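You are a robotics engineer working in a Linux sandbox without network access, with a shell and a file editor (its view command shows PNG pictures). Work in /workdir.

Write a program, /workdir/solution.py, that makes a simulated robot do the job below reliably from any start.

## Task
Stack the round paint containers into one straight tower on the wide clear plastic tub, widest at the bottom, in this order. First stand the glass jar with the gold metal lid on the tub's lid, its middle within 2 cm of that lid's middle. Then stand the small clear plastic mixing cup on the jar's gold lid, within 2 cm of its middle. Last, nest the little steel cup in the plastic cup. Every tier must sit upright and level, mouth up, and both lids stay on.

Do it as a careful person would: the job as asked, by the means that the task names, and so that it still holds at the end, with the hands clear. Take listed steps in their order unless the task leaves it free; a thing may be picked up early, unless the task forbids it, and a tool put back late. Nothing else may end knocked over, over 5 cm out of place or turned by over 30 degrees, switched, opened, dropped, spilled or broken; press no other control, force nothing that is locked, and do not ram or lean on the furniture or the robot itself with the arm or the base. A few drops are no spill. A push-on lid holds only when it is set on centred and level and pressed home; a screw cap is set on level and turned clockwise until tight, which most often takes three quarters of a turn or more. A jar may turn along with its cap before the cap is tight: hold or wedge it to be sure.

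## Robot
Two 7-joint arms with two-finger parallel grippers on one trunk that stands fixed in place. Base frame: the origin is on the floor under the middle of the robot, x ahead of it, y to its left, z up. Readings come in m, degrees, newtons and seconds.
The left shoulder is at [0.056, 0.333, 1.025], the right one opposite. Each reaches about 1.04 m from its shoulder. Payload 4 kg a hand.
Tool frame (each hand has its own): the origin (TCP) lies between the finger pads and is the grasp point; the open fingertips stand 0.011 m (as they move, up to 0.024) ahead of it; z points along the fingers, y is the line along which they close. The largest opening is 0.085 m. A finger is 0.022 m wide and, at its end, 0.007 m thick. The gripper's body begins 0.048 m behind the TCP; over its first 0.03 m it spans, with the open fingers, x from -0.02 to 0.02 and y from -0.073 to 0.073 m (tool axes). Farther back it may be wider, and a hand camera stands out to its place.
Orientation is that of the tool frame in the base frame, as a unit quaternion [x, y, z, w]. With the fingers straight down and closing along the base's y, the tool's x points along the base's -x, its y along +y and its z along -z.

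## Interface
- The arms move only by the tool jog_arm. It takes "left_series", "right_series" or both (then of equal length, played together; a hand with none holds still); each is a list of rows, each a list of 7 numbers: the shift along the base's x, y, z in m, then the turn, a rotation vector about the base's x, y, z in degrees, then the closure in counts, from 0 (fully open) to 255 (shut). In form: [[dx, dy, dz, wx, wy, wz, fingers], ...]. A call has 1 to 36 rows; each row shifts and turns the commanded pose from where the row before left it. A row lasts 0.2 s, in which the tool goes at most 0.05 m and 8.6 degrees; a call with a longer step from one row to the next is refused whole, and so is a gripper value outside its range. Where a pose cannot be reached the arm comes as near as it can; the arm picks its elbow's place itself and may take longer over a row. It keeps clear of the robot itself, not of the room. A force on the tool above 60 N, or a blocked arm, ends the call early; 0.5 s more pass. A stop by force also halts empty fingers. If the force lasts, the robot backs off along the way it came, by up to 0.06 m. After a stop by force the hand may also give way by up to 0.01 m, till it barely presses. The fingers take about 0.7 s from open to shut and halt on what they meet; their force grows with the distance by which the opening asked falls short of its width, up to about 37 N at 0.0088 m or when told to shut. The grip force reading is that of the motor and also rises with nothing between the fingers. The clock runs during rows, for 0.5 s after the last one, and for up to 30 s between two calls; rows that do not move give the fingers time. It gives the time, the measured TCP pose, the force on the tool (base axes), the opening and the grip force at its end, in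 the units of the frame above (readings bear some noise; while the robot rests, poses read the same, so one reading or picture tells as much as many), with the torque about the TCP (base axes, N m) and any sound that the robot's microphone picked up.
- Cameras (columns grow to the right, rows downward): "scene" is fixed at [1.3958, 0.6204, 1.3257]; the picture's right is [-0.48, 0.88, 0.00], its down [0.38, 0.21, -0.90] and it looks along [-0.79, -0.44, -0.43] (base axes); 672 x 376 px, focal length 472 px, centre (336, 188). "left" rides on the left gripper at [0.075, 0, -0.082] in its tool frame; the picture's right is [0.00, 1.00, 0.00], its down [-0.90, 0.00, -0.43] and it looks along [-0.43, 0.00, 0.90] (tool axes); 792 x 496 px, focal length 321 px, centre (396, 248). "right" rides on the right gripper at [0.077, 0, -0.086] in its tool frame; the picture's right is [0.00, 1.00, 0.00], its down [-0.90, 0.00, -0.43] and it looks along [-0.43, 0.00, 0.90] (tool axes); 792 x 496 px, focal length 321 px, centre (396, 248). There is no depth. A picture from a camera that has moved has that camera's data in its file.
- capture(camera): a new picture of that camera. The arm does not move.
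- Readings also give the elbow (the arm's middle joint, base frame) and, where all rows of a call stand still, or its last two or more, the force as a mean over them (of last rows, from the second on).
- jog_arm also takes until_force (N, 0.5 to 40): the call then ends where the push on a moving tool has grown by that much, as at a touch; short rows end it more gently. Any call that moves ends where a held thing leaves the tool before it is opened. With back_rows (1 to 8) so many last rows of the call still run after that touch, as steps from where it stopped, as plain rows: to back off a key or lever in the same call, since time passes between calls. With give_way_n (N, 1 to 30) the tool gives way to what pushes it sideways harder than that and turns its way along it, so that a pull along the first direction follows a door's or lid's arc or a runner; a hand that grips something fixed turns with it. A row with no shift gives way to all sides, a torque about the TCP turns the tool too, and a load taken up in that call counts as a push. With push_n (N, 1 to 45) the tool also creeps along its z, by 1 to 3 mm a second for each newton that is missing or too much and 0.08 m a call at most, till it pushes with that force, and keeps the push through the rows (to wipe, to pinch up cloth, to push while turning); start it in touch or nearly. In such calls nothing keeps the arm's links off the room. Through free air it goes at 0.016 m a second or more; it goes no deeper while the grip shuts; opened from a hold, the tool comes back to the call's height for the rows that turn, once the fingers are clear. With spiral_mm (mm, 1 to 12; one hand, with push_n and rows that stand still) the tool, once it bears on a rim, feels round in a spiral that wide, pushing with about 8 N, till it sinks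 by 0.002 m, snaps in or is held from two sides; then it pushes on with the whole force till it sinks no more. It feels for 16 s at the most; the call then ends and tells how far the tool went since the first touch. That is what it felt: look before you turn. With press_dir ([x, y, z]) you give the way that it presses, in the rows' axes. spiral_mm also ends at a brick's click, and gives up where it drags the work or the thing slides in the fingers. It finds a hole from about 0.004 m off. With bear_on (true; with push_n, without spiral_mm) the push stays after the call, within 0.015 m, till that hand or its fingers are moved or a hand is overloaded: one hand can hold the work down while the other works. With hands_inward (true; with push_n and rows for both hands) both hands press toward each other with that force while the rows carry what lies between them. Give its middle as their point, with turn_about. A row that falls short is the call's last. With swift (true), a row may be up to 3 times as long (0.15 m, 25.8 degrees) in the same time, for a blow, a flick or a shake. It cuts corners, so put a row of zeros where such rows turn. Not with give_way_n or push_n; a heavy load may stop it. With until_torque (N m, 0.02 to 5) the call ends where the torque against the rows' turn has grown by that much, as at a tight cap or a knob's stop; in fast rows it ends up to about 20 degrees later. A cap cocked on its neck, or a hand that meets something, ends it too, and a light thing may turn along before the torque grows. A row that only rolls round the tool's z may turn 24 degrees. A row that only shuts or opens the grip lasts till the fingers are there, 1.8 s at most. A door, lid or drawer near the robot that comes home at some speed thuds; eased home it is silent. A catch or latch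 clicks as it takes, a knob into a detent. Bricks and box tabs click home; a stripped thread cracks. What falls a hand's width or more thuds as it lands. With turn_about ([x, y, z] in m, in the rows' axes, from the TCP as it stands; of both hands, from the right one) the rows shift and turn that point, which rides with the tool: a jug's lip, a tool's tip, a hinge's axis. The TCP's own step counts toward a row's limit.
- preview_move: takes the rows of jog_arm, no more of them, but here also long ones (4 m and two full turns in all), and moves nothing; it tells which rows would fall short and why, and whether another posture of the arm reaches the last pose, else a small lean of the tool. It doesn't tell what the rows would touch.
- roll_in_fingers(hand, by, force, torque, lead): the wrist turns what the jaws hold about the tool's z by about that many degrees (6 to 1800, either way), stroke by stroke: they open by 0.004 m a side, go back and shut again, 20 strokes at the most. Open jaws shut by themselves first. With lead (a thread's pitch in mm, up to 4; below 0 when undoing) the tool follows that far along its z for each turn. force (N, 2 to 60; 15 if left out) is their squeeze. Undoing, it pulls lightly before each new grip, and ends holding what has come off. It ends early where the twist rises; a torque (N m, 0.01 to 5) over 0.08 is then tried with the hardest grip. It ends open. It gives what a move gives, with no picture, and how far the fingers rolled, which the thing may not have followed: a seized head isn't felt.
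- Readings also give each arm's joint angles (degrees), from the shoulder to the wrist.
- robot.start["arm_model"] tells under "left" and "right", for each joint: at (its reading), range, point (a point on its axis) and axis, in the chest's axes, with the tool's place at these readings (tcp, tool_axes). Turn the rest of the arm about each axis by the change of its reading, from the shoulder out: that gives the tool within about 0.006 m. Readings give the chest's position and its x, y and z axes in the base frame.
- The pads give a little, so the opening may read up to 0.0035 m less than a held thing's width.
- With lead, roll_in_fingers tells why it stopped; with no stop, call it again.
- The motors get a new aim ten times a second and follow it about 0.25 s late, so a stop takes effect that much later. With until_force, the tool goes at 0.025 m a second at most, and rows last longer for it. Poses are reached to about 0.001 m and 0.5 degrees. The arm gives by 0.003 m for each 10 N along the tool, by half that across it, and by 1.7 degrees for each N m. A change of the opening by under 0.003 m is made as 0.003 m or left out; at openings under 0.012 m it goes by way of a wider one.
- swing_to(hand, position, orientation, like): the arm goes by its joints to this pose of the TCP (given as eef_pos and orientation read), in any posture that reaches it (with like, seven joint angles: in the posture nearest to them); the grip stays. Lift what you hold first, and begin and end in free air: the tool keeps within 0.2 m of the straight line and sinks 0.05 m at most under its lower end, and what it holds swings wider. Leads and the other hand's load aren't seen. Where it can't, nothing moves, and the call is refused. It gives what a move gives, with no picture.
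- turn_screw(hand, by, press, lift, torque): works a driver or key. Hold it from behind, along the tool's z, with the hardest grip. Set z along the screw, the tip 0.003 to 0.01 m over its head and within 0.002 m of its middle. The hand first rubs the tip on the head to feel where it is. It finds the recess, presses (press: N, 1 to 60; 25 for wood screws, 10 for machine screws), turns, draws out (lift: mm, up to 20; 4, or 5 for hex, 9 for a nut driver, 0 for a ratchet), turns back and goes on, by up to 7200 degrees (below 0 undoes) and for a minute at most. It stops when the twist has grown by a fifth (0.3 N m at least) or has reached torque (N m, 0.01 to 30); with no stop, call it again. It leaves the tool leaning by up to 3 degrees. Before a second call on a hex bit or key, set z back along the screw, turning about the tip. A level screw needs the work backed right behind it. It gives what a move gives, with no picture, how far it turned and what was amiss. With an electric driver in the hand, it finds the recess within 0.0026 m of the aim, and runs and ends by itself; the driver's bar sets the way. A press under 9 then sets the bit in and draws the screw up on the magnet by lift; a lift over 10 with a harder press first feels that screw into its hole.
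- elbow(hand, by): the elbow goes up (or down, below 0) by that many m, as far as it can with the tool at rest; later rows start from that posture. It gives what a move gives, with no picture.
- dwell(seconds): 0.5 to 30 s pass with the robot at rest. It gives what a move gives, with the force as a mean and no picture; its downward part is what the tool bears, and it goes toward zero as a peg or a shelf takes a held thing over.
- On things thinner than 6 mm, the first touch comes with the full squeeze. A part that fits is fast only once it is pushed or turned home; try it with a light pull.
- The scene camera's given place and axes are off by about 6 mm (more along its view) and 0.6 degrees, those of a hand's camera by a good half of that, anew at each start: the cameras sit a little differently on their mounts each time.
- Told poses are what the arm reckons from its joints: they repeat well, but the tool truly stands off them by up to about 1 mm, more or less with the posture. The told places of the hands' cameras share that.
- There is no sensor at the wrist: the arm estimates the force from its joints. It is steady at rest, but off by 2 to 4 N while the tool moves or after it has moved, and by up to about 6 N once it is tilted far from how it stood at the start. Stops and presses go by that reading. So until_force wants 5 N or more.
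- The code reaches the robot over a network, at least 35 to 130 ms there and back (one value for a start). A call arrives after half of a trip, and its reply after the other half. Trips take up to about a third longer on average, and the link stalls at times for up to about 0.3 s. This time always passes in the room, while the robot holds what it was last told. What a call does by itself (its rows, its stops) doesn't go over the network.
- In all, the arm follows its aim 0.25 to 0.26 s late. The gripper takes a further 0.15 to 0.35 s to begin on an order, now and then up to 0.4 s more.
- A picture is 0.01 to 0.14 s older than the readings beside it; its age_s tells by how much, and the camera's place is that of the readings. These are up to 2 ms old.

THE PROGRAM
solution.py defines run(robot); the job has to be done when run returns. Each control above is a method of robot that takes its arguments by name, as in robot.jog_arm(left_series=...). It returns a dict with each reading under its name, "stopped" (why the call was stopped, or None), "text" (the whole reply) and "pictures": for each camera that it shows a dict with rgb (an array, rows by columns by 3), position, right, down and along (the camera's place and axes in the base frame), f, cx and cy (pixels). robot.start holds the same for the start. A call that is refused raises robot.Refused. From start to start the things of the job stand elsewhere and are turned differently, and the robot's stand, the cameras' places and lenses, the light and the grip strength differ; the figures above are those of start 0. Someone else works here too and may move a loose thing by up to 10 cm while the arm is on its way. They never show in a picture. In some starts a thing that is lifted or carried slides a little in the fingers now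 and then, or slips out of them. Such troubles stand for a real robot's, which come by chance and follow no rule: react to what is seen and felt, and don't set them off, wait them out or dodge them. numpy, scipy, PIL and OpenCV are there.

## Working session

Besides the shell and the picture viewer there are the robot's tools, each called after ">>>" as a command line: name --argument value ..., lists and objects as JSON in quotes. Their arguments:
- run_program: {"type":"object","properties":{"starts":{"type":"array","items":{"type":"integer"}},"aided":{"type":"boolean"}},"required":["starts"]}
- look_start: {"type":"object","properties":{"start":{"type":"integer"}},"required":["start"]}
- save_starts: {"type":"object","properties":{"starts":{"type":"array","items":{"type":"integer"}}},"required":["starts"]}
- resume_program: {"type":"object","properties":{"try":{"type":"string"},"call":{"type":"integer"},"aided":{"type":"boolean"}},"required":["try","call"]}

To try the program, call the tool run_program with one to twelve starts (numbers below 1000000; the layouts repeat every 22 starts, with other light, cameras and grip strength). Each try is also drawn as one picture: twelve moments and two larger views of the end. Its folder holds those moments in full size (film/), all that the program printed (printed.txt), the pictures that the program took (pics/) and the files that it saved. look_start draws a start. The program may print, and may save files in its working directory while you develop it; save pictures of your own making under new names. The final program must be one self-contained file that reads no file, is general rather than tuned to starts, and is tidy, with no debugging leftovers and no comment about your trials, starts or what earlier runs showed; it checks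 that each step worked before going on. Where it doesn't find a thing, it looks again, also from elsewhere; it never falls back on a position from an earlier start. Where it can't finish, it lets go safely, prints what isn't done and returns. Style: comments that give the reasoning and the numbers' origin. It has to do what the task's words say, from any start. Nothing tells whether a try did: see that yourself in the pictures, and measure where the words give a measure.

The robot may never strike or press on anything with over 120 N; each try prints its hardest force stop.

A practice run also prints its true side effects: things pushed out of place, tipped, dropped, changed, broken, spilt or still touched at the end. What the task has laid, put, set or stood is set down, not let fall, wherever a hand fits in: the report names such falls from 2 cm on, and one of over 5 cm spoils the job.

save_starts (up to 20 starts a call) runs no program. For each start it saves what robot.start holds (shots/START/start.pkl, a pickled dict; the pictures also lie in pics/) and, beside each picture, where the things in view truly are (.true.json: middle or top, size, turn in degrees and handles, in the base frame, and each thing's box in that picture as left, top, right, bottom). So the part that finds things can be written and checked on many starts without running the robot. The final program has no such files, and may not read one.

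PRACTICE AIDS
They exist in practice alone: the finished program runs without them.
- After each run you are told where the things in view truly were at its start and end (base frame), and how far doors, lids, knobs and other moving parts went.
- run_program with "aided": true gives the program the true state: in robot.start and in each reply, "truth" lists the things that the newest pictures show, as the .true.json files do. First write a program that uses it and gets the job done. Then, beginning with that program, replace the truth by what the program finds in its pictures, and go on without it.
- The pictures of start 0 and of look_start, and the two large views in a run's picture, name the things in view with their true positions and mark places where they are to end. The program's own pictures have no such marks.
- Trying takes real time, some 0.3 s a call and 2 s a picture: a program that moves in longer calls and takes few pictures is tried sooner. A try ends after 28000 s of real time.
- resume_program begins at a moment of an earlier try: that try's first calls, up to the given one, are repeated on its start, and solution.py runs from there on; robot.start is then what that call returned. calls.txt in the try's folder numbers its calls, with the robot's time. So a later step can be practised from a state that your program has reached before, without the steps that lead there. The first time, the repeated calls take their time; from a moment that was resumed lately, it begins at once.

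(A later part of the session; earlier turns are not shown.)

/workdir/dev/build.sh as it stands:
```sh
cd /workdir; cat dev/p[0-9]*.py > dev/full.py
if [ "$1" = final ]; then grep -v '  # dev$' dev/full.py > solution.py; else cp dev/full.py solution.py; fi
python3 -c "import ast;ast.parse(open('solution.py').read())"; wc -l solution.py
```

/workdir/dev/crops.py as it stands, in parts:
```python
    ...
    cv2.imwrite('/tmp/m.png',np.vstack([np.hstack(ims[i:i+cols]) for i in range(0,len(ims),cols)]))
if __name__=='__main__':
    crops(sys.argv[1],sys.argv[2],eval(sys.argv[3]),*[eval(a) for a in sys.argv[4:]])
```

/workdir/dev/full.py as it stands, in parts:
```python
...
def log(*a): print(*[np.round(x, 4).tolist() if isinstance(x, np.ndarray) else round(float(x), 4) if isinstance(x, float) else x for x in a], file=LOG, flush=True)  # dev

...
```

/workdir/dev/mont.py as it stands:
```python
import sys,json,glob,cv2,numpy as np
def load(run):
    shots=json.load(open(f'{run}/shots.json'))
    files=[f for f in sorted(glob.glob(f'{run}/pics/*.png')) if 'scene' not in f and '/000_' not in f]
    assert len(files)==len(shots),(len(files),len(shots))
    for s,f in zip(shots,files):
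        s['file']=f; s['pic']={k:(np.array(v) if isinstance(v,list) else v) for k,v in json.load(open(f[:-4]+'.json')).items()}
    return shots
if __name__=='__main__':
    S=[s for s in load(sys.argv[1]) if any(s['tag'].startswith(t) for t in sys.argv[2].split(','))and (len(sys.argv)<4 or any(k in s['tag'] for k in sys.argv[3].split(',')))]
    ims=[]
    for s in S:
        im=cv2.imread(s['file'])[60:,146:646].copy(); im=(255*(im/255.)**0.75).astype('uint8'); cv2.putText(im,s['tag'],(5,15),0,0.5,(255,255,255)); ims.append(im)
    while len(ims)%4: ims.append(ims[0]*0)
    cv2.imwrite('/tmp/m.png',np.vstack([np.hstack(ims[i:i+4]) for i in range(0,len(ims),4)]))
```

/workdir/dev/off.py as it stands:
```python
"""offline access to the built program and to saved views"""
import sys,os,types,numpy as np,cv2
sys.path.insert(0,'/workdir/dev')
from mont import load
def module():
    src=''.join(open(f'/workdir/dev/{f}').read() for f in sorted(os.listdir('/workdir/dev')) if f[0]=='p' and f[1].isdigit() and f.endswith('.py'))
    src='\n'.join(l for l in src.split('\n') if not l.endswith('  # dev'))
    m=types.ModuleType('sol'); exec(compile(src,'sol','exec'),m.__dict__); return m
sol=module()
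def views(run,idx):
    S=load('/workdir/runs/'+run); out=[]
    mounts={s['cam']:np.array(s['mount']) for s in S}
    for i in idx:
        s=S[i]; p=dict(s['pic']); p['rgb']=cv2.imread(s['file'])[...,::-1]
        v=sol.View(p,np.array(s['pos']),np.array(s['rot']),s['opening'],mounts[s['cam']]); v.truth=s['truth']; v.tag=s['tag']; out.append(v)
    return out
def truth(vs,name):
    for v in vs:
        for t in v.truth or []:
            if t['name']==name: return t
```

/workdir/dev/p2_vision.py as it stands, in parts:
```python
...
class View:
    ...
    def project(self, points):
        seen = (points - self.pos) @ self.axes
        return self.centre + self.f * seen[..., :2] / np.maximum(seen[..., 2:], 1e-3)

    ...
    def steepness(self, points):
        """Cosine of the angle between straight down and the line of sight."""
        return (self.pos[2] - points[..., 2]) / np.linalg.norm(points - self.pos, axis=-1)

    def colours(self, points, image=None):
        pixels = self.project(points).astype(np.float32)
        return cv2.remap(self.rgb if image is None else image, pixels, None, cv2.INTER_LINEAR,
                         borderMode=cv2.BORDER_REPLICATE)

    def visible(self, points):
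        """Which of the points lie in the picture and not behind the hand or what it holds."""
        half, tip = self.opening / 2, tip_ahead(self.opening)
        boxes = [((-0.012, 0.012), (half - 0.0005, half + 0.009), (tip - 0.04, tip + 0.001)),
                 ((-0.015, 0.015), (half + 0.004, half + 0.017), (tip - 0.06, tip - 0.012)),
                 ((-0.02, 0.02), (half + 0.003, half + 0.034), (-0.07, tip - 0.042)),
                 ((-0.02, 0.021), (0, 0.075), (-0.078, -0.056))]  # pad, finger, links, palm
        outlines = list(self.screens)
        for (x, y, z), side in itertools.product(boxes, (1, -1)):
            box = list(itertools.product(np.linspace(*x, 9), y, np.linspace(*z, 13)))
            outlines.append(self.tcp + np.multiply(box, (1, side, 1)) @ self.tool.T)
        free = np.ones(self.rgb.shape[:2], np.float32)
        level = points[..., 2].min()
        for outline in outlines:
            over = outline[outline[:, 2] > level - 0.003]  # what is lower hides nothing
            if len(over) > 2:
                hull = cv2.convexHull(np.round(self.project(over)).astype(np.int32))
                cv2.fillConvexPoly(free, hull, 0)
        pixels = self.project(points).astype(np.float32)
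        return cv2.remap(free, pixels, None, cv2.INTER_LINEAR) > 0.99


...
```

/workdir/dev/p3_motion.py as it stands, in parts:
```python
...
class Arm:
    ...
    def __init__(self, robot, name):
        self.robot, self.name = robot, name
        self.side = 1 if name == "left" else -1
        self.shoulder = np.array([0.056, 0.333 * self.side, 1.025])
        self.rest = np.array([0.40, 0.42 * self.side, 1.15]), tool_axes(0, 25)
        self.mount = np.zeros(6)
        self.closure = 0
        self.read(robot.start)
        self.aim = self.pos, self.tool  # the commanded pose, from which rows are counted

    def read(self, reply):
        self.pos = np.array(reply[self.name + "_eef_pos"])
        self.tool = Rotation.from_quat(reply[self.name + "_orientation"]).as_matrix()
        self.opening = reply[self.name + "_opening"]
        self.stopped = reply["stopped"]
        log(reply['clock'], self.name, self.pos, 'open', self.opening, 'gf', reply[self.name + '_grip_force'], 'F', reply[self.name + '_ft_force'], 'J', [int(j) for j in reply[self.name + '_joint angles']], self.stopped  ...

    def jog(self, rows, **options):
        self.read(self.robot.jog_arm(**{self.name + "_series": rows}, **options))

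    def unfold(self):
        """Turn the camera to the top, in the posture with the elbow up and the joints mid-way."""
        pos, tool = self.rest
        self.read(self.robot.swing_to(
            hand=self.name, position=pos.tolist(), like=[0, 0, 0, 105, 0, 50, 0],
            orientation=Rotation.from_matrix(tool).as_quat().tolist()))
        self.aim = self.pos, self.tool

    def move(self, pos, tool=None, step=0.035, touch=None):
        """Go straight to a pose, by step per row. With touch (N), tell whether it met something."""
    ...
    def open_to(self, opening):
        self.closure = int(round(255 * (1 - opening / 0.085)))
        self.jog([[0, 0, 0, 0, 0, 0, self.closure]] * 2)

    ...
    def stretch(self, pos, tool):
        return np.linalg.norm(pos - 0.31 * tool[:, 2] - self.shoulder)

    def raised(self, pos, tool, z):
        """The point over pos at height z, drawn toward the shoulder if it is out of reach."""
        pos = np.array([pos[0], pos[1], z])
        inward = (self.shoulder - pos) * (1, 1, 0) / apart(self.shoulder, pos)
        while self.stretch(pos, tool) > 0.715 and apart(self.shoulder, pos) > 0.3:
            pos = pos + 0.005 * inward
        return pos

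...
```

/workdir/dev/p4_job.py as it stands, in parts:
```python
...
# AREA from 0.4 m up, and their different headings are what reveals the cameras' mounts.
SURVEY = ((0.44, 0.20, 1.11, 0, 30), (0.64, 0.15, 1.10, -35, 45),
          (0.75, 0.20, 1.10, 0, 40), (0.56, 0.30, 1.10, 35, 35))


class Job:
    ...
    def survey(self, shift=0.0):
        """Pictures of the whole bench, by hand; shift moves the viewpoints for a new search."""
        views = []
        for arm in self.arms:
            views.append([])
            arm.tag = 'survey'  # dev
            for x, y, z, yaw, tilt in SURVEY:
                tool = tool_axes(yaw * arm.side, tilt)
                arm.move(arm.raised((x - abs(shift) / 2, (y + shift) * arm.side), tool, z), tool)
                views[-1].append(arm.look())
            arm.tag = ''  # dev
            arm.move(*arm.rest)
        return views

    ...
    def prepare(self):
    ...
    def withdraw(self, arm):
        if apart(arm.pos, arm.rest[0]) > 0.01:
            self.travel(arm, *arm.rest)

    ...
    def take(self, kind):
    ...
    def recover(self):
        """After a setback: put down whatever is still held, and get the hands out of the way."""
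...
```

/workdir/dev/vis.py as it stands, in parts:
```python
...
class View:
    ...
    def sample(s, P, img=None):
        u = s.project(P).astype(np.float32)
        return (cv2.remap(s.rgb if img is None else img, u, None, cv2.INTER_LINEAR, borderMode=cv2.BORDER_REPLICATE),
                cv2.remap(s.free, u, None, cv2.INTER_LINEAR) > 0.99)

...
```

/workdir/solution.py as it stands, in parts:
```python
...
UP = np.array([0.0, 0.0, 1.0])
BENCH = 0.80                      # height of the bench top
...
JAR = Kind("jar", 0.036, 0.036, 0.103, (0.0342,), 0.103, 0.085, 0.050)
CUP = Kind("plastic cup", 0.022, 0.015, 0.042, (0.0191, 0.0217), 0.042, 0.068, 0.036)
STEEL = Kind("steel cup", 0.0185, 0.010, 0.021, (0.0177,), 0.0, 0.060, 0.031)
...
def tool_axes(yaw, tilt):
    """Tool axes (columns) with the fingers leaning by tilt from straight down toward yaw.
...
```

View /tmp/m.png

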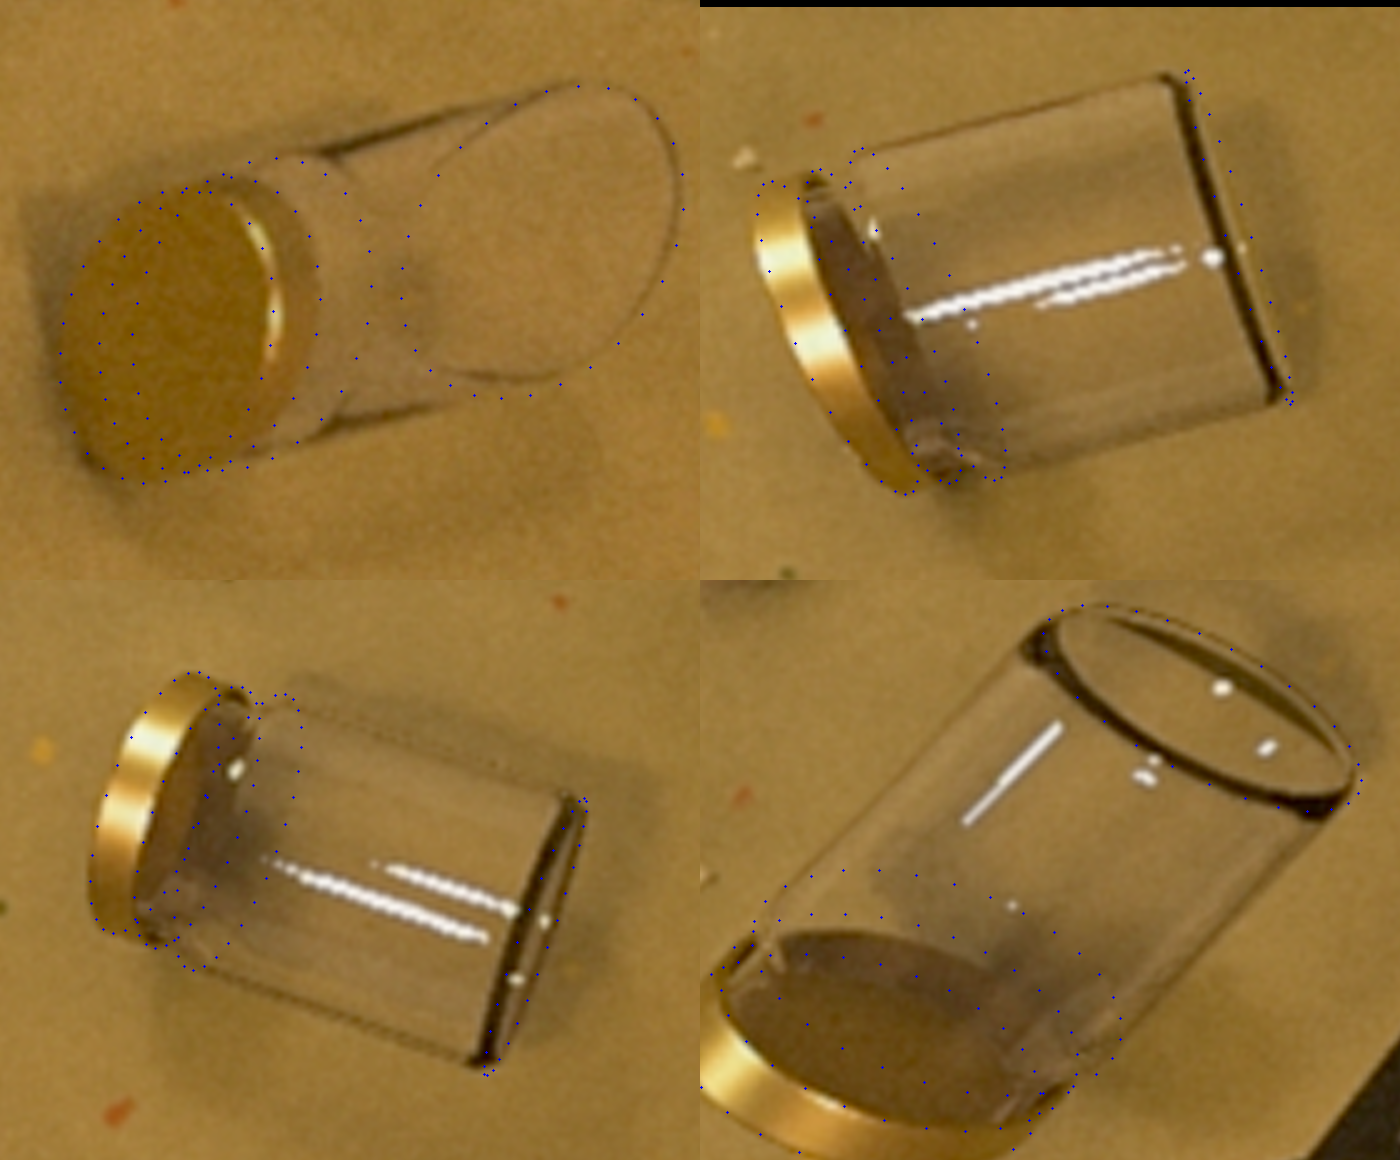

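```bash
cd /workdir; cat > dev/ed.py <<'E'
def sub(f,a,b):
    f='/workdir/dev/'+f
    s=open(f).read(); assert s.count(a)==1,(f,a,s.count(a)); open(f,'w').write(s.replace(a,b))
E
cd dev; python3 - <<'E'
from ed import sub
f='p3_motion.py'
sub(f,"""        self.rest = np.array([0.40, 0.42 * self.side, 1.15]), tool_axes(0, 25)
""","""        # Far enough out for the upper arm to lean: upright, it lets joints 1 and 3 wind up.
        self.rest = np.array([0.52, 0.52 * self.side, 1.16]), tool_axes(20 * self.side, 15)
""")
sub(f,"like=[0, 0, 0, 105, 0, 50, 0]","like=[-20 * self.side, 15, 0, 75, 0, 75, 0]")
sub(f,"""        self.stopped = reply["stopped"]
""","""        self.joints = np.array(reply[self.name + "_joint angles"])
        self.stopped = reply["stopped"]
""")
f='p4_job.py'
sub(f,"""SURVEY = ((0.44, 0.20, 1.11, 0, 30), (0.64, 0.15, 1.10, -35, 45),
          (0.75, 0.20, 1.10, 0, 40), (0.56, 0.30, 1.10, 35, 35))
""","""SURVEY = ((0.60, 0.32, 1.10, 35, 30), (0.75, 0.20, 1.10, 0, 40),
          (0.65, 0.14, 1.10, -35, 45), (0.51, 0.16, 1.13, 0, 12))
""")
sub(f,"(x - abs(shift) / 2, (y + shift) * arm.side)","(x, (y + shift) * arm.side)")
E
cat > x_topple.py <<'E'

def run(robot):
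    job = Job(robot); job.prepare()
    rng = np.random.default_rng(int(job.rim[JAR][0] * 1e6) % 100000 + SEED)
    for kind in (STEEL, CUP, JAR):
        try:
            arm, tilt = job.take(kind)
        except Setback as e:
            print(e); job.load = None; job.recover(); continue
        held = job.load[2]; rim = job.rim[kind].copy(); tool = arm.aim[1]
        if kind is JAR:
            for _ in range(200):
                yaw = np.degrees(np.arctan2(*(rim - arm.shoulder)[1::-1])) + rng.uniform(-90, 90)
                t2 = tool_axes(yaw, tilt + (48 if rng.random() < .5 and tilt <= 30 else -48))
                axis = t2 @ tool.T @ UP
                r2 = np.array([*rim[:2], BENCH + 0.004 + 0.103 * axis[2] + 0.036 * np.hypot(*axis[:2])])
                p = r2 - t2 @ held
                if 0.33 < arm.stretch(p, t2) < 0.70 and arm.stretch(p + 0.1 * UP, t2) < 0.72: break
            arm.move(arm.aim[0] + 0.07 * UP); arm.move(p + 0.1 * UP, t2); arm.move(p, step=0.015)
            arm.open_to(0.085); job.load = None
            arm.move(p - 0.05 * t2[:, 2] + 0.02 * UP, step=0.015)
        else:
            arm.move(arm.raised(arm.aim[0], tool, arm.aim[0][2] + rng.uniform(0.04, 0.15)))
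            v = rng.normal(size=3) * (0.006, 0.006, 0.01); w = rng.normal(size=3) * 3.5
            w *= min(1, 8 / np.linalg.norm(w))
            arm.jog([[*v, *w, arm.closure]] + [[*v, *w, 60]] * 4); arm.closure = 60; arm.aim = arm.pos, arm.tool; job.load = None
        job.withdraw(arm); arm.open_to(0.085)
    job.survey()
    print([(t['name'][:7], t['tilt']) for t in robot.capture(camera='scene').get('truth') or [] if 'mixing' in t['name'] or 'paint jar' in t['name']])
SEED = 0
E
cd ..; sh dev/build.sh; cat dev/x_topple.py >> solution.py
```

```text
839 solution.py
```

>>> run_program --starts '[44,46,47,49,53,57]' --aided true

```text
start 44: the program ran to its end; ended at 190 s after 95 calls; force stops 0; side effects: mixing cup tipped; waste jar tipped; picture: runs/018_start44/film.png
truly, at the start (base frame, m): waste paint jar middle [0.616, 0.068, 0.85], turned -111.0 degrees; rinsing tub's lid middle [0.764, 0.06, 0.887], turned -65.0 degrees; plastic mixing cup middle [0.606, 0.447, 0.821], turned 132.0 degrees; waste jar's lid middle [0.616, 0.068, 0.897], turned -111.0 degrees; small steel mixing cup middle [1.001, 0.207, 0.81], turned 122.0 degrees
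truly, at the end (base frame, m): waste paint jar middle [0.625, 0.07, 0.836], turned -109.0 degrees; rinsing tub's lid middle [0.764, 0.06, 0.887], turned -65.0 degrees; plastic mixing cup middle [0.688, 0.462, 0.818], turned 120.0 degrees; waste jar's lid middle [0.581, 0.086, 0.836], turned -109.0 degrees; small steel mixing cup middle [1.06, 0.131, 0.811], turned -95.0 degrees
truly, parts that move: airbrush's paint lever turns from 0 (shut) to 22 (open) degrees: -0 at the start, -0 to -0 on the way, -0 at the end
[('waste p', 90), ('plastic', 82), ('small s', 0)]

start 46: the program ran to its end; ended at 180 s after 96 calls; force stops 0; side effects: steel cup tipped; waste jar tipped; picture: runs/018_start46/film.png
truly, at the start (base frame, m): waste paint jar middle [0.81, -0.359, 0.85], turned 100.0 degrees; rinsing tub's lid middle [0.701, -0.002, 0.887], turned -18.0 degrees; plastic mixing cup middle [0.578, -0.097, 0.821], turned 61.0 degrees; waste jar's lid middle [0.81, -0.359, 0.897], turned 100.0 degrees; small steel mixing cup middle [0.627, 0.111, 0.81], turned -9.0 degrees; rinsing tub middle [0.701, -0.002, 0.843], turned -18.0 degrees; white test panel middle [0.86, 0.16, 0.802], turned -84.0 degrees; china pot of red paint middle [0.84, -0.14, 0.815], turned -90.0 degrees
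truly, at the end (base frame, m): waste paint jar middle [0.82, -0.372, 0.836], turned 34.0 degrees; rinsing tub's lid middle [0.701, -0.002, 0.887], turned -18.0 degrees; plastic mixing cup middle [0.625, -0.114, 0.821], turned 56.0 degrees; waste jar's lid middle [0.793, -0.333, 0.836], turned 34.0 degrees; small steel mixing cup middle [0.631, 0.214, 0.81], turned -137.0 degrees
[('waste p', 90), ('plastic', 0), ('small s', 180)]

start 47: the program ran to its end; ended at 184 s after 98 calls; force stops 0; side effects: steel cup tipped; mixing cup tipped; waste jar tipped; mixing cup was dropped, not set down; picture: runs/018_start47/film.png
truly, at the start (base frame, m): waste paint jar middle [0.81, -0.239, 0.85], turned -25.0 degrees; rinsing tub's lid middle [0.719, -0.002, 0.887], turned 81.0 degrees; plastic mixing cup middle [0.596, 0.101, 0.821], turned -33.0 degrees; waste jar's lid middle [0.81, -0.239, 0.897], turned -25.0 degrees; small steel mixing cup middle [0.676, -0.102, 0.81], turned 87.0 degrees; rinsing tub middle [0.719, -0.002, 0.843], turned 81.0 degrees
truly, at the end (base frame, m): waste paint jar middle [0.811, -0.236, 0.836], turned -39.0 degrees; rinsing tub's lid middle [0.719, -0.002, 0.887], turned 81.0 degrees; plastic mixing cup middle [0.683, 0.085, 0.818], turned -90.0 degrees; waste jar's lid middle [0.781, -0.273, 0.836], turned -39.0 degrees; small steel mixing cup middle [0.585, 0.113, 0.81], turned -35.0 degrees
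[('waste p', 90), ('plastic', 82), ('small s', 180)]

start 49: the program ran to its end; ended at 188 s after 92 calls; force stops 0; side effects: steel cup tipped; mixing cup tipped; waste jar tipped; mixing cup was dropped, not set down; picture: runs/018_start49/film.png
truly, at the start (base frame, m): waste paint jar middle [0.465, -0.314, 0.85], turned 143.0 degrees; rinsing tub's lid middle [0.523, -0.048, 0.887], turned -97.0 degrees; plastic mixing cup middle [0.574, 0.071, 0.821], turned 156.0 degrees; waste jar's lid middle [0.465, -0.314, 0.897], turned 143.0 degrees; small steel mixing cup middle [0.847, 0.177, 0.81], turned -31.0 degrees; rinsing tub middle [0.523, -0.048, 0.843], turned -97.0 degrees
truly, at the end (base frame, m): waste paint jar middle [0.465, -0.316, 0.836], turned -173.0 degrees; rinsing tub's lid middle [0.523, -0.048, 0.887], turned -97.0 degrees; plastic mixing cup middle [0.568, -0.006, 0.821], turned -158.0 degrees; waste jar's lid middle [0.46, -0.269, 0.836], turned -173.0 degrees; small steel mixing cup middle [0.867, 0.198, 0.815], turned -30.0 degrees; sponge middle [0.75, -0.49, 0.816]; sanding block middle [0.755, 0.64, 0.815], turned -78.0 degrees
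truly, parts that move: airbrush trigger slides from 0 (shut) to 2 (open) mm: -0 at the start, -0 to -0 on the way, -0 at the end
[('waste p', 90), ('plastic', 180), ('small s', 73)]

start 53: the program ran to its end; ended at 198 s after 107 calls; force stops 0; side effects: steel cup tipped; mixing cup tipped; waste jar tipped; steel cup was dropped, not set down; mixing cup was dropped, not set down; picture: runs/018_start53/film.png
truly, at the start (base frame, m): waste paint jar middle [0.767, -0.247, 0.85], turned 118.0 degrees; rinsing tub's lid middle [0.639, 0.033, 0.887], turned 92.0 degrees; plastic mixing cup middle [0.526, 0.348, 0.821], turned 124.0 degrees; waste jar's lid middle [0.767, -0.247, 0.897], turned 118.0 degrees; small steel mixing cup middle [0.565, 0.135, 0.81], turned -93.0 degrees
truly, at the end (base frame, m): waste paint jar middle [0.769, -0.247, 0.836], turned 78.0 degrees; rinsing tub's lid middle [0.639, 0.033, 0.887], turned 92.0 degrees; plastic mixing cup middle [0.312, 0.432, 0.018], turned 60.0 degrees; waste jar's lid middle [0.723, -0.237, 0.836], turned 78.0 degrees; small steel mixing cup middle [0.73, 0.379, 0.814], turned -162.0 degrees; sponge middle [0.8, -0.44, 0.816]
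[('waste p', 90), ('plastic', 82), ('small s', 74)]

start 57: the program ran to its end; ended at 197 s after 108 calls; force stops 0; side effects: mixing cup tipped; waste jar tipped; mixing cup was dropped, not set down; picture: runs/018_start57/film.png
truly, at the start (base frame, m): waste paint jar middle [0.69, -0.295, 0.85], turned -143.0 degrees; rinsing tub's lid middle [0.742, 0.199, 0.887], turned 94.0 degrees; plastic mixing cup middle [0.568, 0.29, 0.821], turned 10.0 degrees; waste jar's lid middle [0.69, -0.295, 0.897], turned -143.0 degrees; small steel mixing cup middle [0.645, 0.038, 0.81], turned -118.0 degrees
truly, at the end (base frame, m): waste paint jar middle [0.686, -0.306, 0.836], turned -99.0 degrees; rinsing tub's lid middle [0.742, 0.199, 0.887], turned 94.0 degrees; plastic mixing cup middle [0.706, 0.094, 0.818], turned -106.0 degrees; waste jar's lid middle [0.732, -0.313, 0.836], turned -99.0 degrees; small steel mixing cup middle [0.644, 0.051, 0.81], turned -119.0 degrees
[('waste p', 90), ('plastic', 82), ('small s', 0)]
```

```bash
cd /workdir; cat > dev/crops2.py <<'E'
import sys,cv2,numpy as np
sys.path.insert(0,'dev')
from mont import load
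rows=[]
for run,name in (('44','plastic'),('47','plastic'),('57','plastic'),('49','plastic'),('46','steel'),('49','steel'),('53','steel')):
    S=load('runs/018_start'+run)[-8:]; ims=[]; half=40
    T=[t for s in S for t in s['truth'] or [] if name in t['name']][0]
    for s in S:
        p=s['pic']; c=np.array(T['centre'])-p['position']
        u=int(p['cx']+p['f']*(c@p['right'])/(c@p['along'])); v=int(p['cy']+p['f']*(c@p['down'])/(c@p['along']))
        if not(0<u<792 and 0<v<496) or c@p['along']<0: continue
        im=cv2.copyMakeBorder(cv2.imread(s['file']),half,half,half,half,0)
        im=cv2.resize(im[v:v+2*half,u:u+2*half],None,fx=2.4,fy=2.4,interpolation=cv2.INTER_CUBIC)
        im=(255*(im/255.)**0.7).astype('uint8'); cv2.putText(im,f"{run} {T['tilt']}",(5,15),0,0.5,(255,255,255)); ims.append(im)
    while len(ims)<8: ims.append(ims[0]*0)
    rows.append(np.hstack(ims))
cv2.imwrite('/tmp/m.png',np.vstack(rows))
print(T)
E
python3 dev/crops2.py; grep " J " runs/018_start49/log.txt | sed 's/open.*J/J/' | head -14 | cut -c1-100; grep -h LOCATE runs/018*/log.txt | grep -c None
```

```text
{'name': 'small steel mixing cup', 'centre': [0.73, 0.379, 0.814], 'size': [0.037, 0.035, 0.021], 'yaw': -162.0, 'tilt': 74, 'foot_top_z': [0.788, 0.841]}
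0.0 left [0.3665, 0.0823, 1.1367] J [40, 10, 2, 77, 0, 91, 141] 
0.0 right [0.3446, -0.1505, 1.1775] J [31, 3, -1, 78, 0, 97, 147] 
7.9 right [0.5196, -0.5201, 1.16] J [-4, 14, 26, 71, -8, 80, 9] 
15.7 left [0.5205, 0.5203, 1.1603] J [-24, 14, -2, 70, 0, 79, 2] 
17.9 left [0.5996, 0.3194, 1.0996] J [9, 16, -4, 85, 26, 60, -58] 
20.3 left [0.7498, 0.1995, 1.0993] J [6, 29, -14, 72, 26, 43, -30] 
22.4 left [0.6488, 0.1398, 1.0999] J [-26, 24, -50, 92, 8, 28, 14] 
25.1 left [0.5093, 0.1596, 1.1296] J [0, 17, -33, 74, 15, 80, -33] 
28.2 left [0.5191, 0.5202, 1.1593] J [-36, 15, -19, 70, 5, 80, -1] 
30.4 right [0.6007, -0.3198, 1.0992] J [29, 16, 22, 86, 17, 57, -50] 
32.9 right [0.7505, -0.1996, 1.0992] J [18, 28, 7, 72, 7, 40, -17] 
35.1 right [0.6498, -0.1406, 1.1004] J [-11, 18, -27, 92, -15, 29, 34] 
37.7 right [0.51, -0.1601, 1.1295] J [15, 15, -10, 75, 7, 78, -26] 
40.8 right [0.5199, -0.5196, 1.1584] J [-18, 14, 7, 71, -3, 79, 5] 
0
```

View /tmp/m.png

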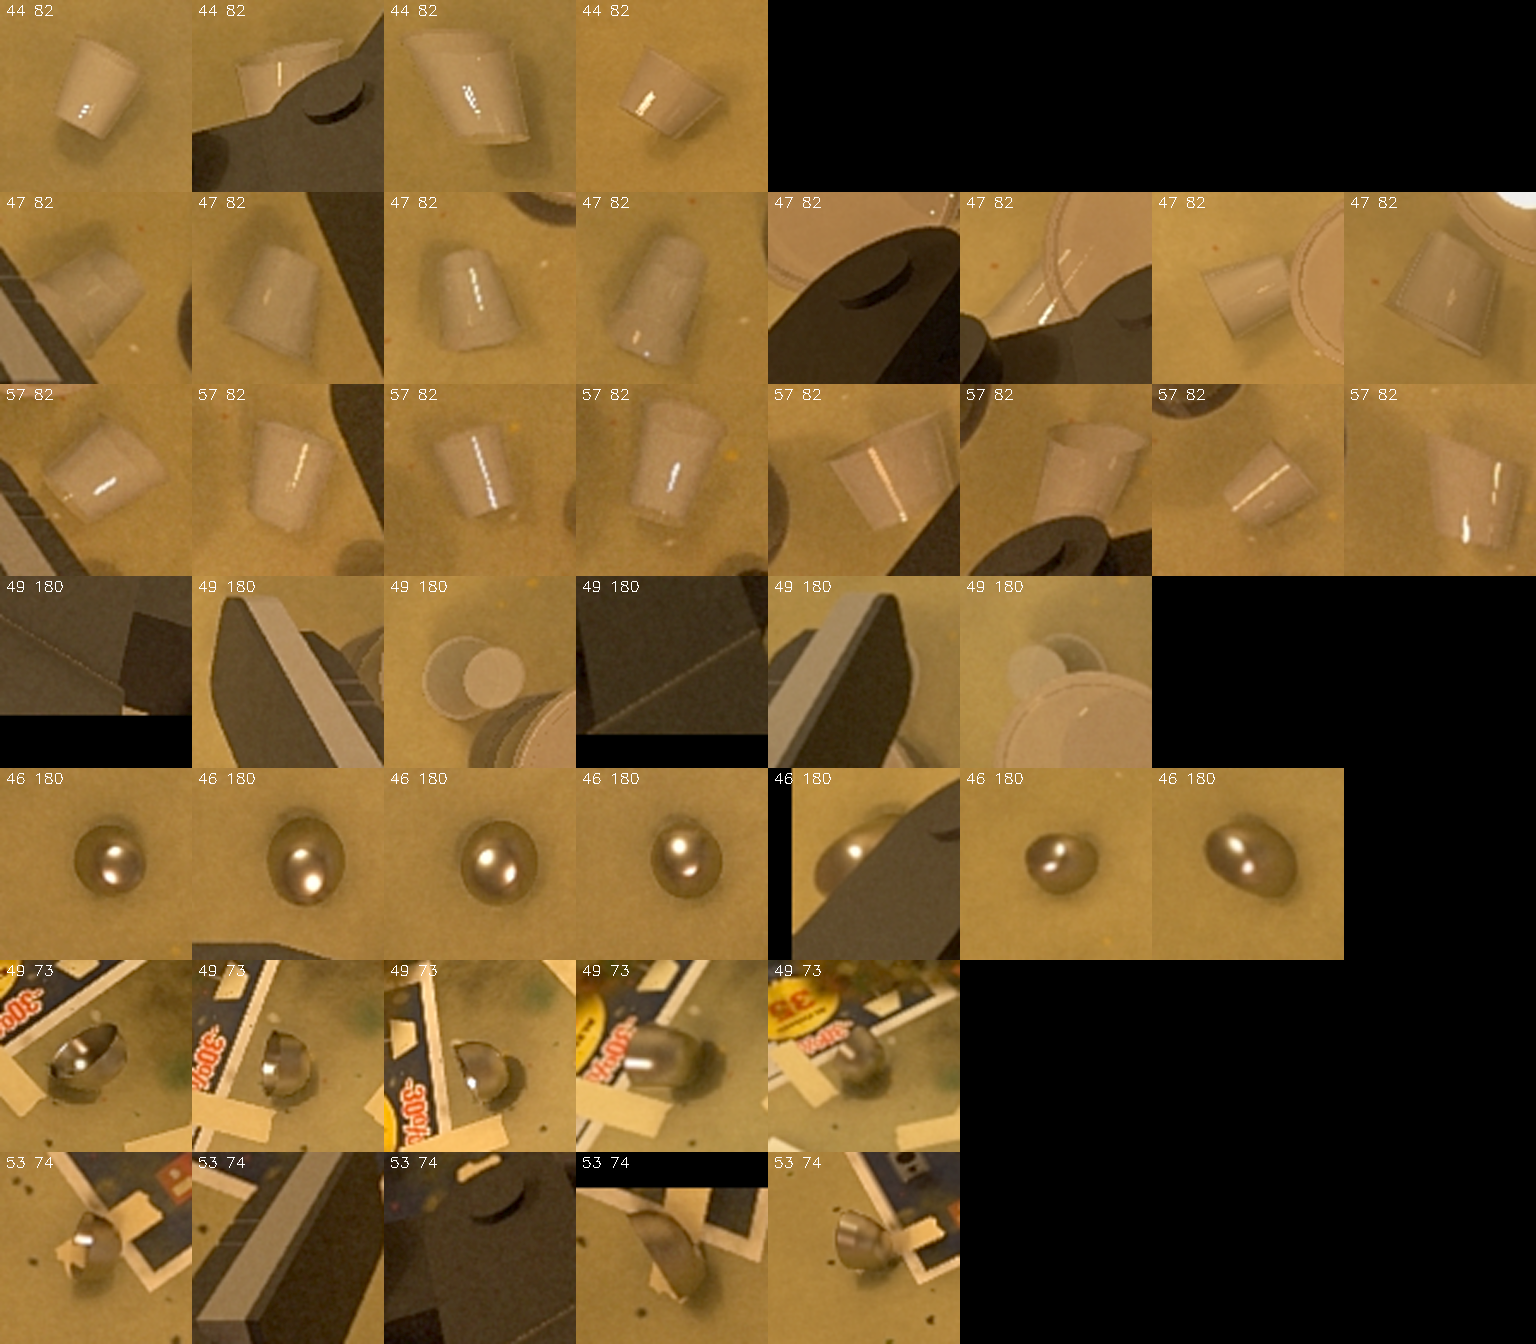

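```bash
cd /workdir/dev; cat > lying.py <<'E'
from off import *
import time
from scipy import ndimage
from scipy.optimize import minimize
UP,BENCH=sol.UP,sol.BENCH
JAR,CUP,STEEL=sol.JAR,sol.CUP,sol.STEEL
heading,circle,grid=sol.heading,sol.circle,sol.grid
OUT={JAR:(((0.0005,0.0342),(0.012,0.0342),(0.100,0.035)),((0.028,0.036),(0.095,0.036))),
     CUP:(((0.0,0.021),(0.042,0.015)),((0.004,0.0198),(0.040,0.0152))),
     STEEL:(((0.0,0.018),(0.020,0.007)),((0.003,0.018),(0.015,0.0135)))}
TIP={JAR:(90,),CUP:(82,180),STEEL:(74,180)}
def edge_field(view,blur):
    gy,gx=np.gradient(cv2.GaussianBlur(np.log(view.rgb+25),(0,0),1.0),axis=(0,1))
    energy=(gx*gx+gy*gy).sum(2)
    free=view.free(BENCH)
    weight=1.7*free/(energy+np.maximum(4*np.median(energy[free>0]),0.7*cv2.dilate(energy,np.ones((5,5),np.uint8))))
    f=np.dstack([weight*(gx*gx-gy*gy).sum(2),weight*2*(gx*gy).sum(2),free])
    return cv2.GaussianBlur(f,(0,0),blur)
def axis_of(yaw,tip): return np.sin(np.radians(tip))*heading(yaw)+np.cos(np.radians(tip))*UP
def outline_scores(fields,kind,rims,yaw,tip):
    rings,side=OUT[kind]; axis=axis_of(yaw,tip)
    level=heading(yaw+90); frame=np.array([level,np.cross(axis,level),axis])
    spokes=circle(12)@frame
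    ring=np.vstack([r*spokes-d*axis for d,r in rings]); along=np.tile(np.cross(axis,spokes),(len(rings),1))
    depth,radius=np.linspace(*side,6).T; slope=np.subtract(*side)
    votes,seen=np.zeros((2,len(rims)))
    for view,field in fields:
        middles=rims-kind.height/2*axis
        trust=np.clip(2*view.steepness(middles)**2-0.6,0,1)*view.colours(middles[None],field)[0,:,2]
        use=np.flatnonzero(trust>0.1)
        if not len(use): continue
        out=np.cross(axis,middles[use]-view.pos); out=(out/(np.linalg.norm(out,axis=1,keepdims=True)+1e-9))[:,None]
        out=np.concatenate([out.repeat(6,1),-out.repeat(6,1)],1)
        pts=np.concatenate([np.broadcast_to(ring,(len(use),)+ring.shape),np.tile(radius,2)[:,None]*out-np.tile(depth,2)[:,None]*axis],1)+rims[use,None]
        tan=np.concatenate([np.broadcast_to(along,(len(use),)+ring.shape),slope[1]*out-slope[0]*axis],1)
        px=view.project(pts); du,dv=(view.project(pts+0.001*tan)-px).transpose(2,0,1)
        f=np.concatenate([cv2.remap(field,p.astype(np.float32),None,cv2.INTER_LINEAR) for p in np.array_split(px,len(px)//30000+1)])
        votes[use]+=trust[use]*((f[...,0]*(dv*dv-du*du)-f[...,1]*2*du*dv)/(du*du+dv*dv+1e-12)).mean(1)
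        seen[use]+=trust[use]*f[...,2].mean(1)
    return votes/(seen+0.2)
E
python3 - <<'E'
from ed import sub
f='p2_vision.py'
sub(f,'''    def visible(self, points):
        """Which of the points lie in the picture and not behind the hand or what it holds."""
''','''    def free(self, level):
        """A mask of the pixels where neither the hand nor what it holds hides this height."""
''')
sub(f,'''        level = points[..., 2].min()
''','')
sub(f,'''        pixels = self.project(points).astype(np.float32)
        return cv2.remap(free, pixels, None, cv2.INTER_LINEAR) > 0.99
''','''        return free

    def visible(self, points):
        return self.sample(self.free(points[..., 2].min()), points) > 0.99
''')
sub(f,'''    def colours(self, points, image=None):
''','''    def sample(self, image, points):
        """What a map of this picture holds where the points show; zero beyond its border."""
        return cv2.remap(image, self.project(points).astype(np.float32), None, cv2.INTER_LINEAR)

    def colours(self, points, image=None):
''')
E
sed -i 's/view.colours(middles\[None\],field)\[0,:,2\]/np.concatenate([view.sample(field,m[None])[0,:,2] for m in np.array_split(middles,len(middles)\/\/30000+1)])/' lying.py
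cat > t_lying.py <<'E'
from lying import *
def find(vs,kind,tip,box=sol.AREA,K=12):
    step=kind.radius/7; z=BENCH+kind.radius*np.sin(np.radians(tip))
    pts=grid(box,z,step); coarse=[(v,edge_field(v,2.5 if kind is JAR else 1.8)) for v in vs]; fine=[(v,edge_field(v,0.8)) for v in vs]
    yaws=np.arange(0,360,15) if tip<170 else np.array([0])
    sc=np.array([outline_scores(coarse,kind,pts.reshape(-1,3)+kind.height/2*axis_of(y,tip)*(1,1,0),y,tip).reshape(pts.shape[:2]) for y in yaws])
    tops=np.argwhere((sc==ndimage.maximum_filter(sc,(5,7,7),mode='wrap'))&(sc>0.05))
    tops=sorted(tops,key=lambda t:-sc[tuple(t)])[:K]; res=[]
    for k,i,j in tops:
        m,yaw=pts[i,j],yaws[k]
        for st,dy in ((step/3,4),(step/9,1.5)):
            g=m+st*np.mgrid[-3:4,-3:4,0:1].reshape(3,-1).T
            s=np.array([outline_scores(fine,kind,g+kind.height/2*axis_of(yaw+d*dy,tip)*(1,1,0),yaw+d*dy,tip) for d in range(-2,3)])
            a,b=np.unravel_index(s.argmax(),s.shape); m,yaw=g[b],yaw+(a-2)*dy
        res.append((s.max(),sc[k,i,j],m,yaw))
    return sorted(res,key=lambda r:-r[0])
NAME={JAR:'waste paint jar',CUP:'plastic mixing cup',STEEL:'small steel mixing cup'}
if __name__=='__main__':
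  for run in sys.argv[2:]:
    n=len(load('/workdir/runs/'+run)); vs=views(run,range(n-8,n))
    for kind in eval(sys.argv[1]):
        T=truth(vs,NAME[kind])
        if not T or T['tilt']<30: continue
        t0=time.time(); tip=min(TIP[kind],key=lambda t:abs(t-T['tilt'])); r=find(vs,kind,tip)
        extra=''
        if kind is JAR: d=np.subtract(truth(vs,"waste jar's lid")['centre'],T['centre']); extra=f"yaw {np.degrees(np.arctan2(d[1],d[0]))%360:.0f}"
        print(run,kind.name,T['tilt'],extra,f'{time.time()-t0:.0f}s',' | '.join(f"{s:.2f} {c:.2f} {np.round((m-T['centre'])[:2]*1000).astype(int)} {y:.0f}" for s,c,m,y in r[:4]),flush=True)
E
timeout 550 python3 t_lying.py "[JAR]" 017_start26 018_start44 018_start46 018_start47 018_start49 018_start53 018_start57
```

```text
017_start26 jar 90 yaw 105 24s 0.31 0.20 [-1  3] 105 | 0.25 0.17 [-2  5] 284 | 0.20 0.14 [ 153 -446] 180 | 0.19 0.14 [ 351 -317] 162
018_start44 jar 90 yaw 160 25s 0.33 0.17 [-2  0] 161 | 0.27 0.17 [ 6 -3] 341 | 0.25 0.18 [-96 -73] 180 | 0.23 0.17 [-95 -92] 182
018_start46 jar 90 yaw 125 23s 0.33 0.16 [-1  1] 124 | 0.23 0.16 [-438   30] 259 | 0.21 0.12 [-2  3] 304 | 0.19 0.14 [-19 -30] 206
018_start47 jar 90 yaw 231 27s 0.30 0.13 [-2 -1] 230 | 0.24 0.15 [3 5] 50 | 0.23 0.17 [  36 -347] 182 | 0.22 0.15 [-425 -109] 263
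018_start49 jar 90 yaw 96 27s 0.30 0.13 [0 2] 96 | 0.23 0.17 [ 200 -388] 14 | 0.22 0.18 [ 286 -347] 192 | 0.22 0.14 [ 286 -163] 7
018_start53 jar 90 yaw 168 26s 0.26 0.14 [-1  0] 168 | 0.25 0.17 [-383  -99] 264 | 0.24 0.15 [  25 -179] 97 | 0.22 0.16 [  26 -350] 180
018_start57 jar 90 yaw 351 25s 0.34 0.14 [2 0] 352 | 0.30 0.16 [-8  1] 173 | 0.20 0.14 [392 592] 277 | 0.19 0.12 [-99  13] -8
```

```bash
cd /workdir/dev; python3 - <<'E'
s=open('lying.py').read()
s=s.replace("votes,seen=np.zeros((2,len(rims)))","groups=np.r_[np.repeat(np.arange(len(rings)),12),[len(rings)]*6,[len(rings)+1]*6]; G=np.eye(len(rings)+2)[groups]; G/=G.sum(0)\n    votes,seen=np.zeros((2,len(rims),G.shape[1]))")
s=s.replace("votes[use]+=trust[use]*((f[...,0]*(dv*dv-du*du)-f[...,1]*2*du*dv)/(du*du+dv*dv+1e-12)).mean(1)","votes[use]+=trust[use,None]*(((f[...,0]*(dv*dv-du*du)-f[...,1]*2*du*dv)/(du*du+dv*dv+1e-12))@G)")
s=s.replace("seen[use]+=trust[use]*f[...,2].mean(1)","seen[use]+=trust[use,None]*(f[...,2]@G)")
s=s.replace("return votes/(seen+0.2)","p=votes/(seen+0.3); return p.mean(1)-0.5*p.std(1)")
s+='''
def tints(views,kind,rim,axis):
    depth={JAR:0.006,CUP:0.02,STEEL:0.008}[kind]
    level=np.cross(axis,UP); level=level/np.linalg.norm(level) if np.linalg.norm(level)>1e-3 else heading(0)
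    spokes=circle(24)@np.array([level,np.cross(axis,level),axis])
    inside=rim-depth*axis+kind.radius*np.array([0.2,0.4,0.55,0.7])[:,None,None]*spokes
    outside=rim-kind.height/2*axis+np.hypot(kind.radius,kind.height/2)*np.array([1.25,1.5])[:,None,None]*circle(24)
    points=np.vstack([inside,outside]); T=[]
    for view in views:
        shown, colour = view.visible(points), np.log(view.colours(points) + 5)
        if shown[:4].mean() > 0.4 and shown[4:].mean() > 0.2 and view.steepness(rim) > 0.6:
            red, green, blue = (colour[:4][shown[:4]] - np.median(colour[4:][shown[4:]], 0)).T
            T.append((np.median(green), np.percentile(red - green, 90),np.median(blue - green)))
    return np.median(T,0) if T else np.zeros(3)
'''
open('lying.py','w').write(s)
s=open('t_lying.py').read()
s=s.replace("r=find(vs,kind,tip)","r=find(vs,kind,tip,K=20); old=[(v,edge_field(v,0.8)) for v in views(run,range(8))]")
s=s.replace("""' | '.join(f"{s:.2f} {c:.2f} {np.round((m-T['centre'])[:2]*1000).astype(int)} {y:.0f}" for s,c,m,y in r[:4]),flush=True)""",
""")
        for s,c,m,y in r[:4]:
            rim=m+kind.height/2*axis_of(y,tip)*(1,1,0)
            print(f"     {s:.2f} c{c:.2f} old {outline_scores(old,kind,rim[None],y,tip)[0]:.2f} {np.round((m-T['centre'])[:2]*1000).astype(int)} {y:.0f}",tints(vs,kind,rim,axis_of(y,tip)).round(2),flush=True)""")
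open('t_lying.py','w').write(s)
E
export OMP_NUM_THREADS=1 OPENBLAS_NUM_THREADS=1; (timeout 570 python3 t_lying.py "[JAR]" 017_start26 018_start44 018_start46 018_start47 018_start49 018_start53 018_start57 > /tmp/a.txt 2>&1 &) ; timeout 570 python3 t_lying.py "[CUP,STEEL]"  018_start44 018_start46 018_start47 018_start49 018_start53 018_start57 > /tmp/b.txt 2>&1; cat /tmp/a.txt /tmp/b.txt
```

```text
017_start26 jar 90 yaw 105 29s
     0.29 c0.18 old -0.02 [-1  3] 105 [-0.56  0.14 -0.61]
     0.20 c0.14 old 0.00 [-2  5] 284 [-0.12  0.13  0.11]
     0.15 c0.07 old 0.04 [145 357] 276 [-0.02  0.04 -0.15]
     0.15 c0.10 old 0.05 [184 664] 70 [ 0.13  0.84 -1.5 ]
018_start44 jar 90 yaw 160 30s
     0.29 c0.14 old -0.04 [-2  0] 161 [-0.03  0.14 -0.22]
     0.22 c0.13 old -0.06 [ 6 -3] 342 [-0.28  0.11  0.14]
     0.16 c0.11 old 0.15 [ 265 -404] 98 [-0.13  0.09 -0.2 ]
     0.15 c0.07 old 0.12 [-271   27] 10 [-0.11  0.01  0.05]
018_start46 jar 90 yaw 125 39s
     0.29 c0.13 old 0.04 [-1  1] 124 [-0.23  0.14 -0.8 ]
     0.16 c0.10 old 0.04 [-1  4] 306 [-0.05  0.07  0.11]
     0.15 c0.08 old 0.09 [-465  269] 337 [0.06 0.01 0.06]
     0.15 c0.08 old 0.14 [ 59 832] 70 [ 0.42  1.17 -1.02]
018_start47 jar 90 yaw 231 34s
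     0.26 c0.10 old 0.01 [-2 -1] 230 [-0.51  0.14 -0.23]
     0.20 c0.12 old -0.00 [3 5] 50 [-0.09  0.04  0.07]
     0.17 c0.11 old 0.15 [  28 -185] 100 [-0.23  0.09 -0.24]
     0.14 c0.10 old 0.14 [263 477] 270 [0.75 0.03 0.27]
018_start49 jar 90 yaw 96 35s
     0.26 c0.10 old -0.03 [0 2] 96 [-0.18  0.11 -0.77]
     0.17 c0.10 old -0.03 [20  3] 94 [-0.17  0.08 -0.74]
     0.16 c0.11 old 0.15 [ 281 -152] 102 [-0.1   0.05 -0.15]
     0.15 c0.08 old 0.14 [283 475] 276 [ 0.55 -0.03  0.39]
018_start53 jar 90 yaw 168 35s
     0.23 c0.12 old 0.04 [-1  1] 168 [-0.26  0.12 -0.64]
     0.18 c0.12 old 0.17 [  24 -179] 97 [-0.33  0.07 -0.27]
     0.18 c0.12 old 0.02 [ 8 -2] 346 [-0.12  0.01  0.16]
     0.15 c0.09 old 0.14 [273 488] 272 [ 0.36 -0.01  0.13]
018_start57 jar 90 yaw 351 39s
     0.30 c0.12 old 0.03 [2 0] 350 [-0.25  0.14 -0.14]
     0.23 c0.13 old 0.05 [-8  1] 169 [-0.21  0.15  0.06]
     0.15 c0.09 old 0.14 [389 591] 276 [0.18 0.09 0.21]
     0.15 c0.08 old 0.13 [433 499] 184 [ 0.34 -0.06  0.29]
018_start44 plastic cup 82  82s
     0.23 c0.17 old -0.00 [-3 -3] 4 [ 0.22 -0.02  0.33]
     0.18 c0.11 old 0.16 [ 171 -967] 105 [-0.13  0.03  0.31]
     0.16 c0.09 old 0.07 [-306 -298] 353 [-0.05  0.01  0.03]
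     0.16 c0.11 old 0.16 [ 402 -195] 224 [-0.01  0.03  0.03]
018_start46 steel cup 180  12s
     0.23 c0.17 old 0.22 [346 136] 11 [-0.02  0.14 -0.72]
     0.20 c0.13 old 0.04 [ 216 -635] -6 [-0.25  0.02 -0.  ]
     0.19 c0.14 old 0.18 [420 170] 2 [ 0.76  0.39 -1.77]
     0.17 c0.13 old 0.12 [-209 -495] -2 [-0.    0.02 -0.  ]
018_start47 plastic cup 82  88s
     0.24 c0.18 old -0.00 [-2 -1] 152 [ 0.02 -0.02  0.34]
     0.17 c0.12 old 0.18 [346 319] 74 [ 0.33  0.68 -0.87]
     0.17 c0.15 old 0.15 [ 152 -177] 228 [-1.21  1.46 -0.47]
     0.17 c0.11 old -0.01 [-98  30] 169 [-0.46  0.07  0.19]
018_start47 steel cup 180  12s
     0.22 c0.15 old 0.22 [393 287] 11 [-0.07  0.16 -0.67]
     0.20 c0.15 old 0.16 [ 331 -437] 4 [-0.36  0.    0.34]
     0.19 c0.13 old 0.19 [263 245] -6 [ 0.18  0.71 -0.33]
     0.19 c0.12 old 0.18 [194 267] 1 [0.38 0.02 0.09]
018_start49 plastic cup 180  8s
     0.25 c0.19 old 0.24 [ 173 -133] -11 [-1.19  1.5  -0.5 ]
     0.22 c0.16 old -0.03 [ 0 -2] -8 [0.12 0.01 0.24]
     0.20 c0.14 old 0.19 [-158  -47] -4 [-0.72  0.09 -0.13]
     0.19 c0.13 old 0.15 [236 321] 2 [ 0.89  0.76 -1.42]
018_start49 steel cup 73  124s
     0.26 c0.14 old 0.24 [-508 -237] 96 [ 0.05 -0.    0.11]
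     0.23 c0.16 old 0.21 [-155 -543] 41 [-0.25 -0.13 -0.3 ]
     0.23 c0.16 old 0.21 [-146 -519] -11 [-0.14 -0.09 -0.21]
     0.22 c0.16 old 0.19 [ 90 152] 135 [ 0.33  0.11 -0.52]
018_start53 plastic cup 82  70s
     0.19 c0.12 old 0.17 [  47 -479] 348 [ 0.64 -0.02  0.14]
     0.18 c0.15 old 0.17 [680 -24] 176 [ 0.17  0.48 -0.9 ]
     0.18 c0.16 old 0.17 [ 478 -522] 10 [-1.21  1.46 -0.36]
     0.18 c0.12 old 0.16 [672 -26] 71 [ 0.28  0.67 -0.51]
018_start53 steel cup 74  123s
     0.30 c0.17 old 0.27 [ 63 -16] 67 [ 0.38  0.63 -0.45]
     0.28 c0.16 old 0.28 [-358 -417] 88 [ 0.06 -0.03  0.08]
     0.24 c0.17 old 0.24 [277  21] 138 [ 0.29  0.22 -0.29]
     0.24 c0.19 old 0.22 [  26 -977] 341 [-0.02  0.02  0.35]
```

```bash
cd /workdir; sh dev/build.sh
```

```text
844 solution.py
```

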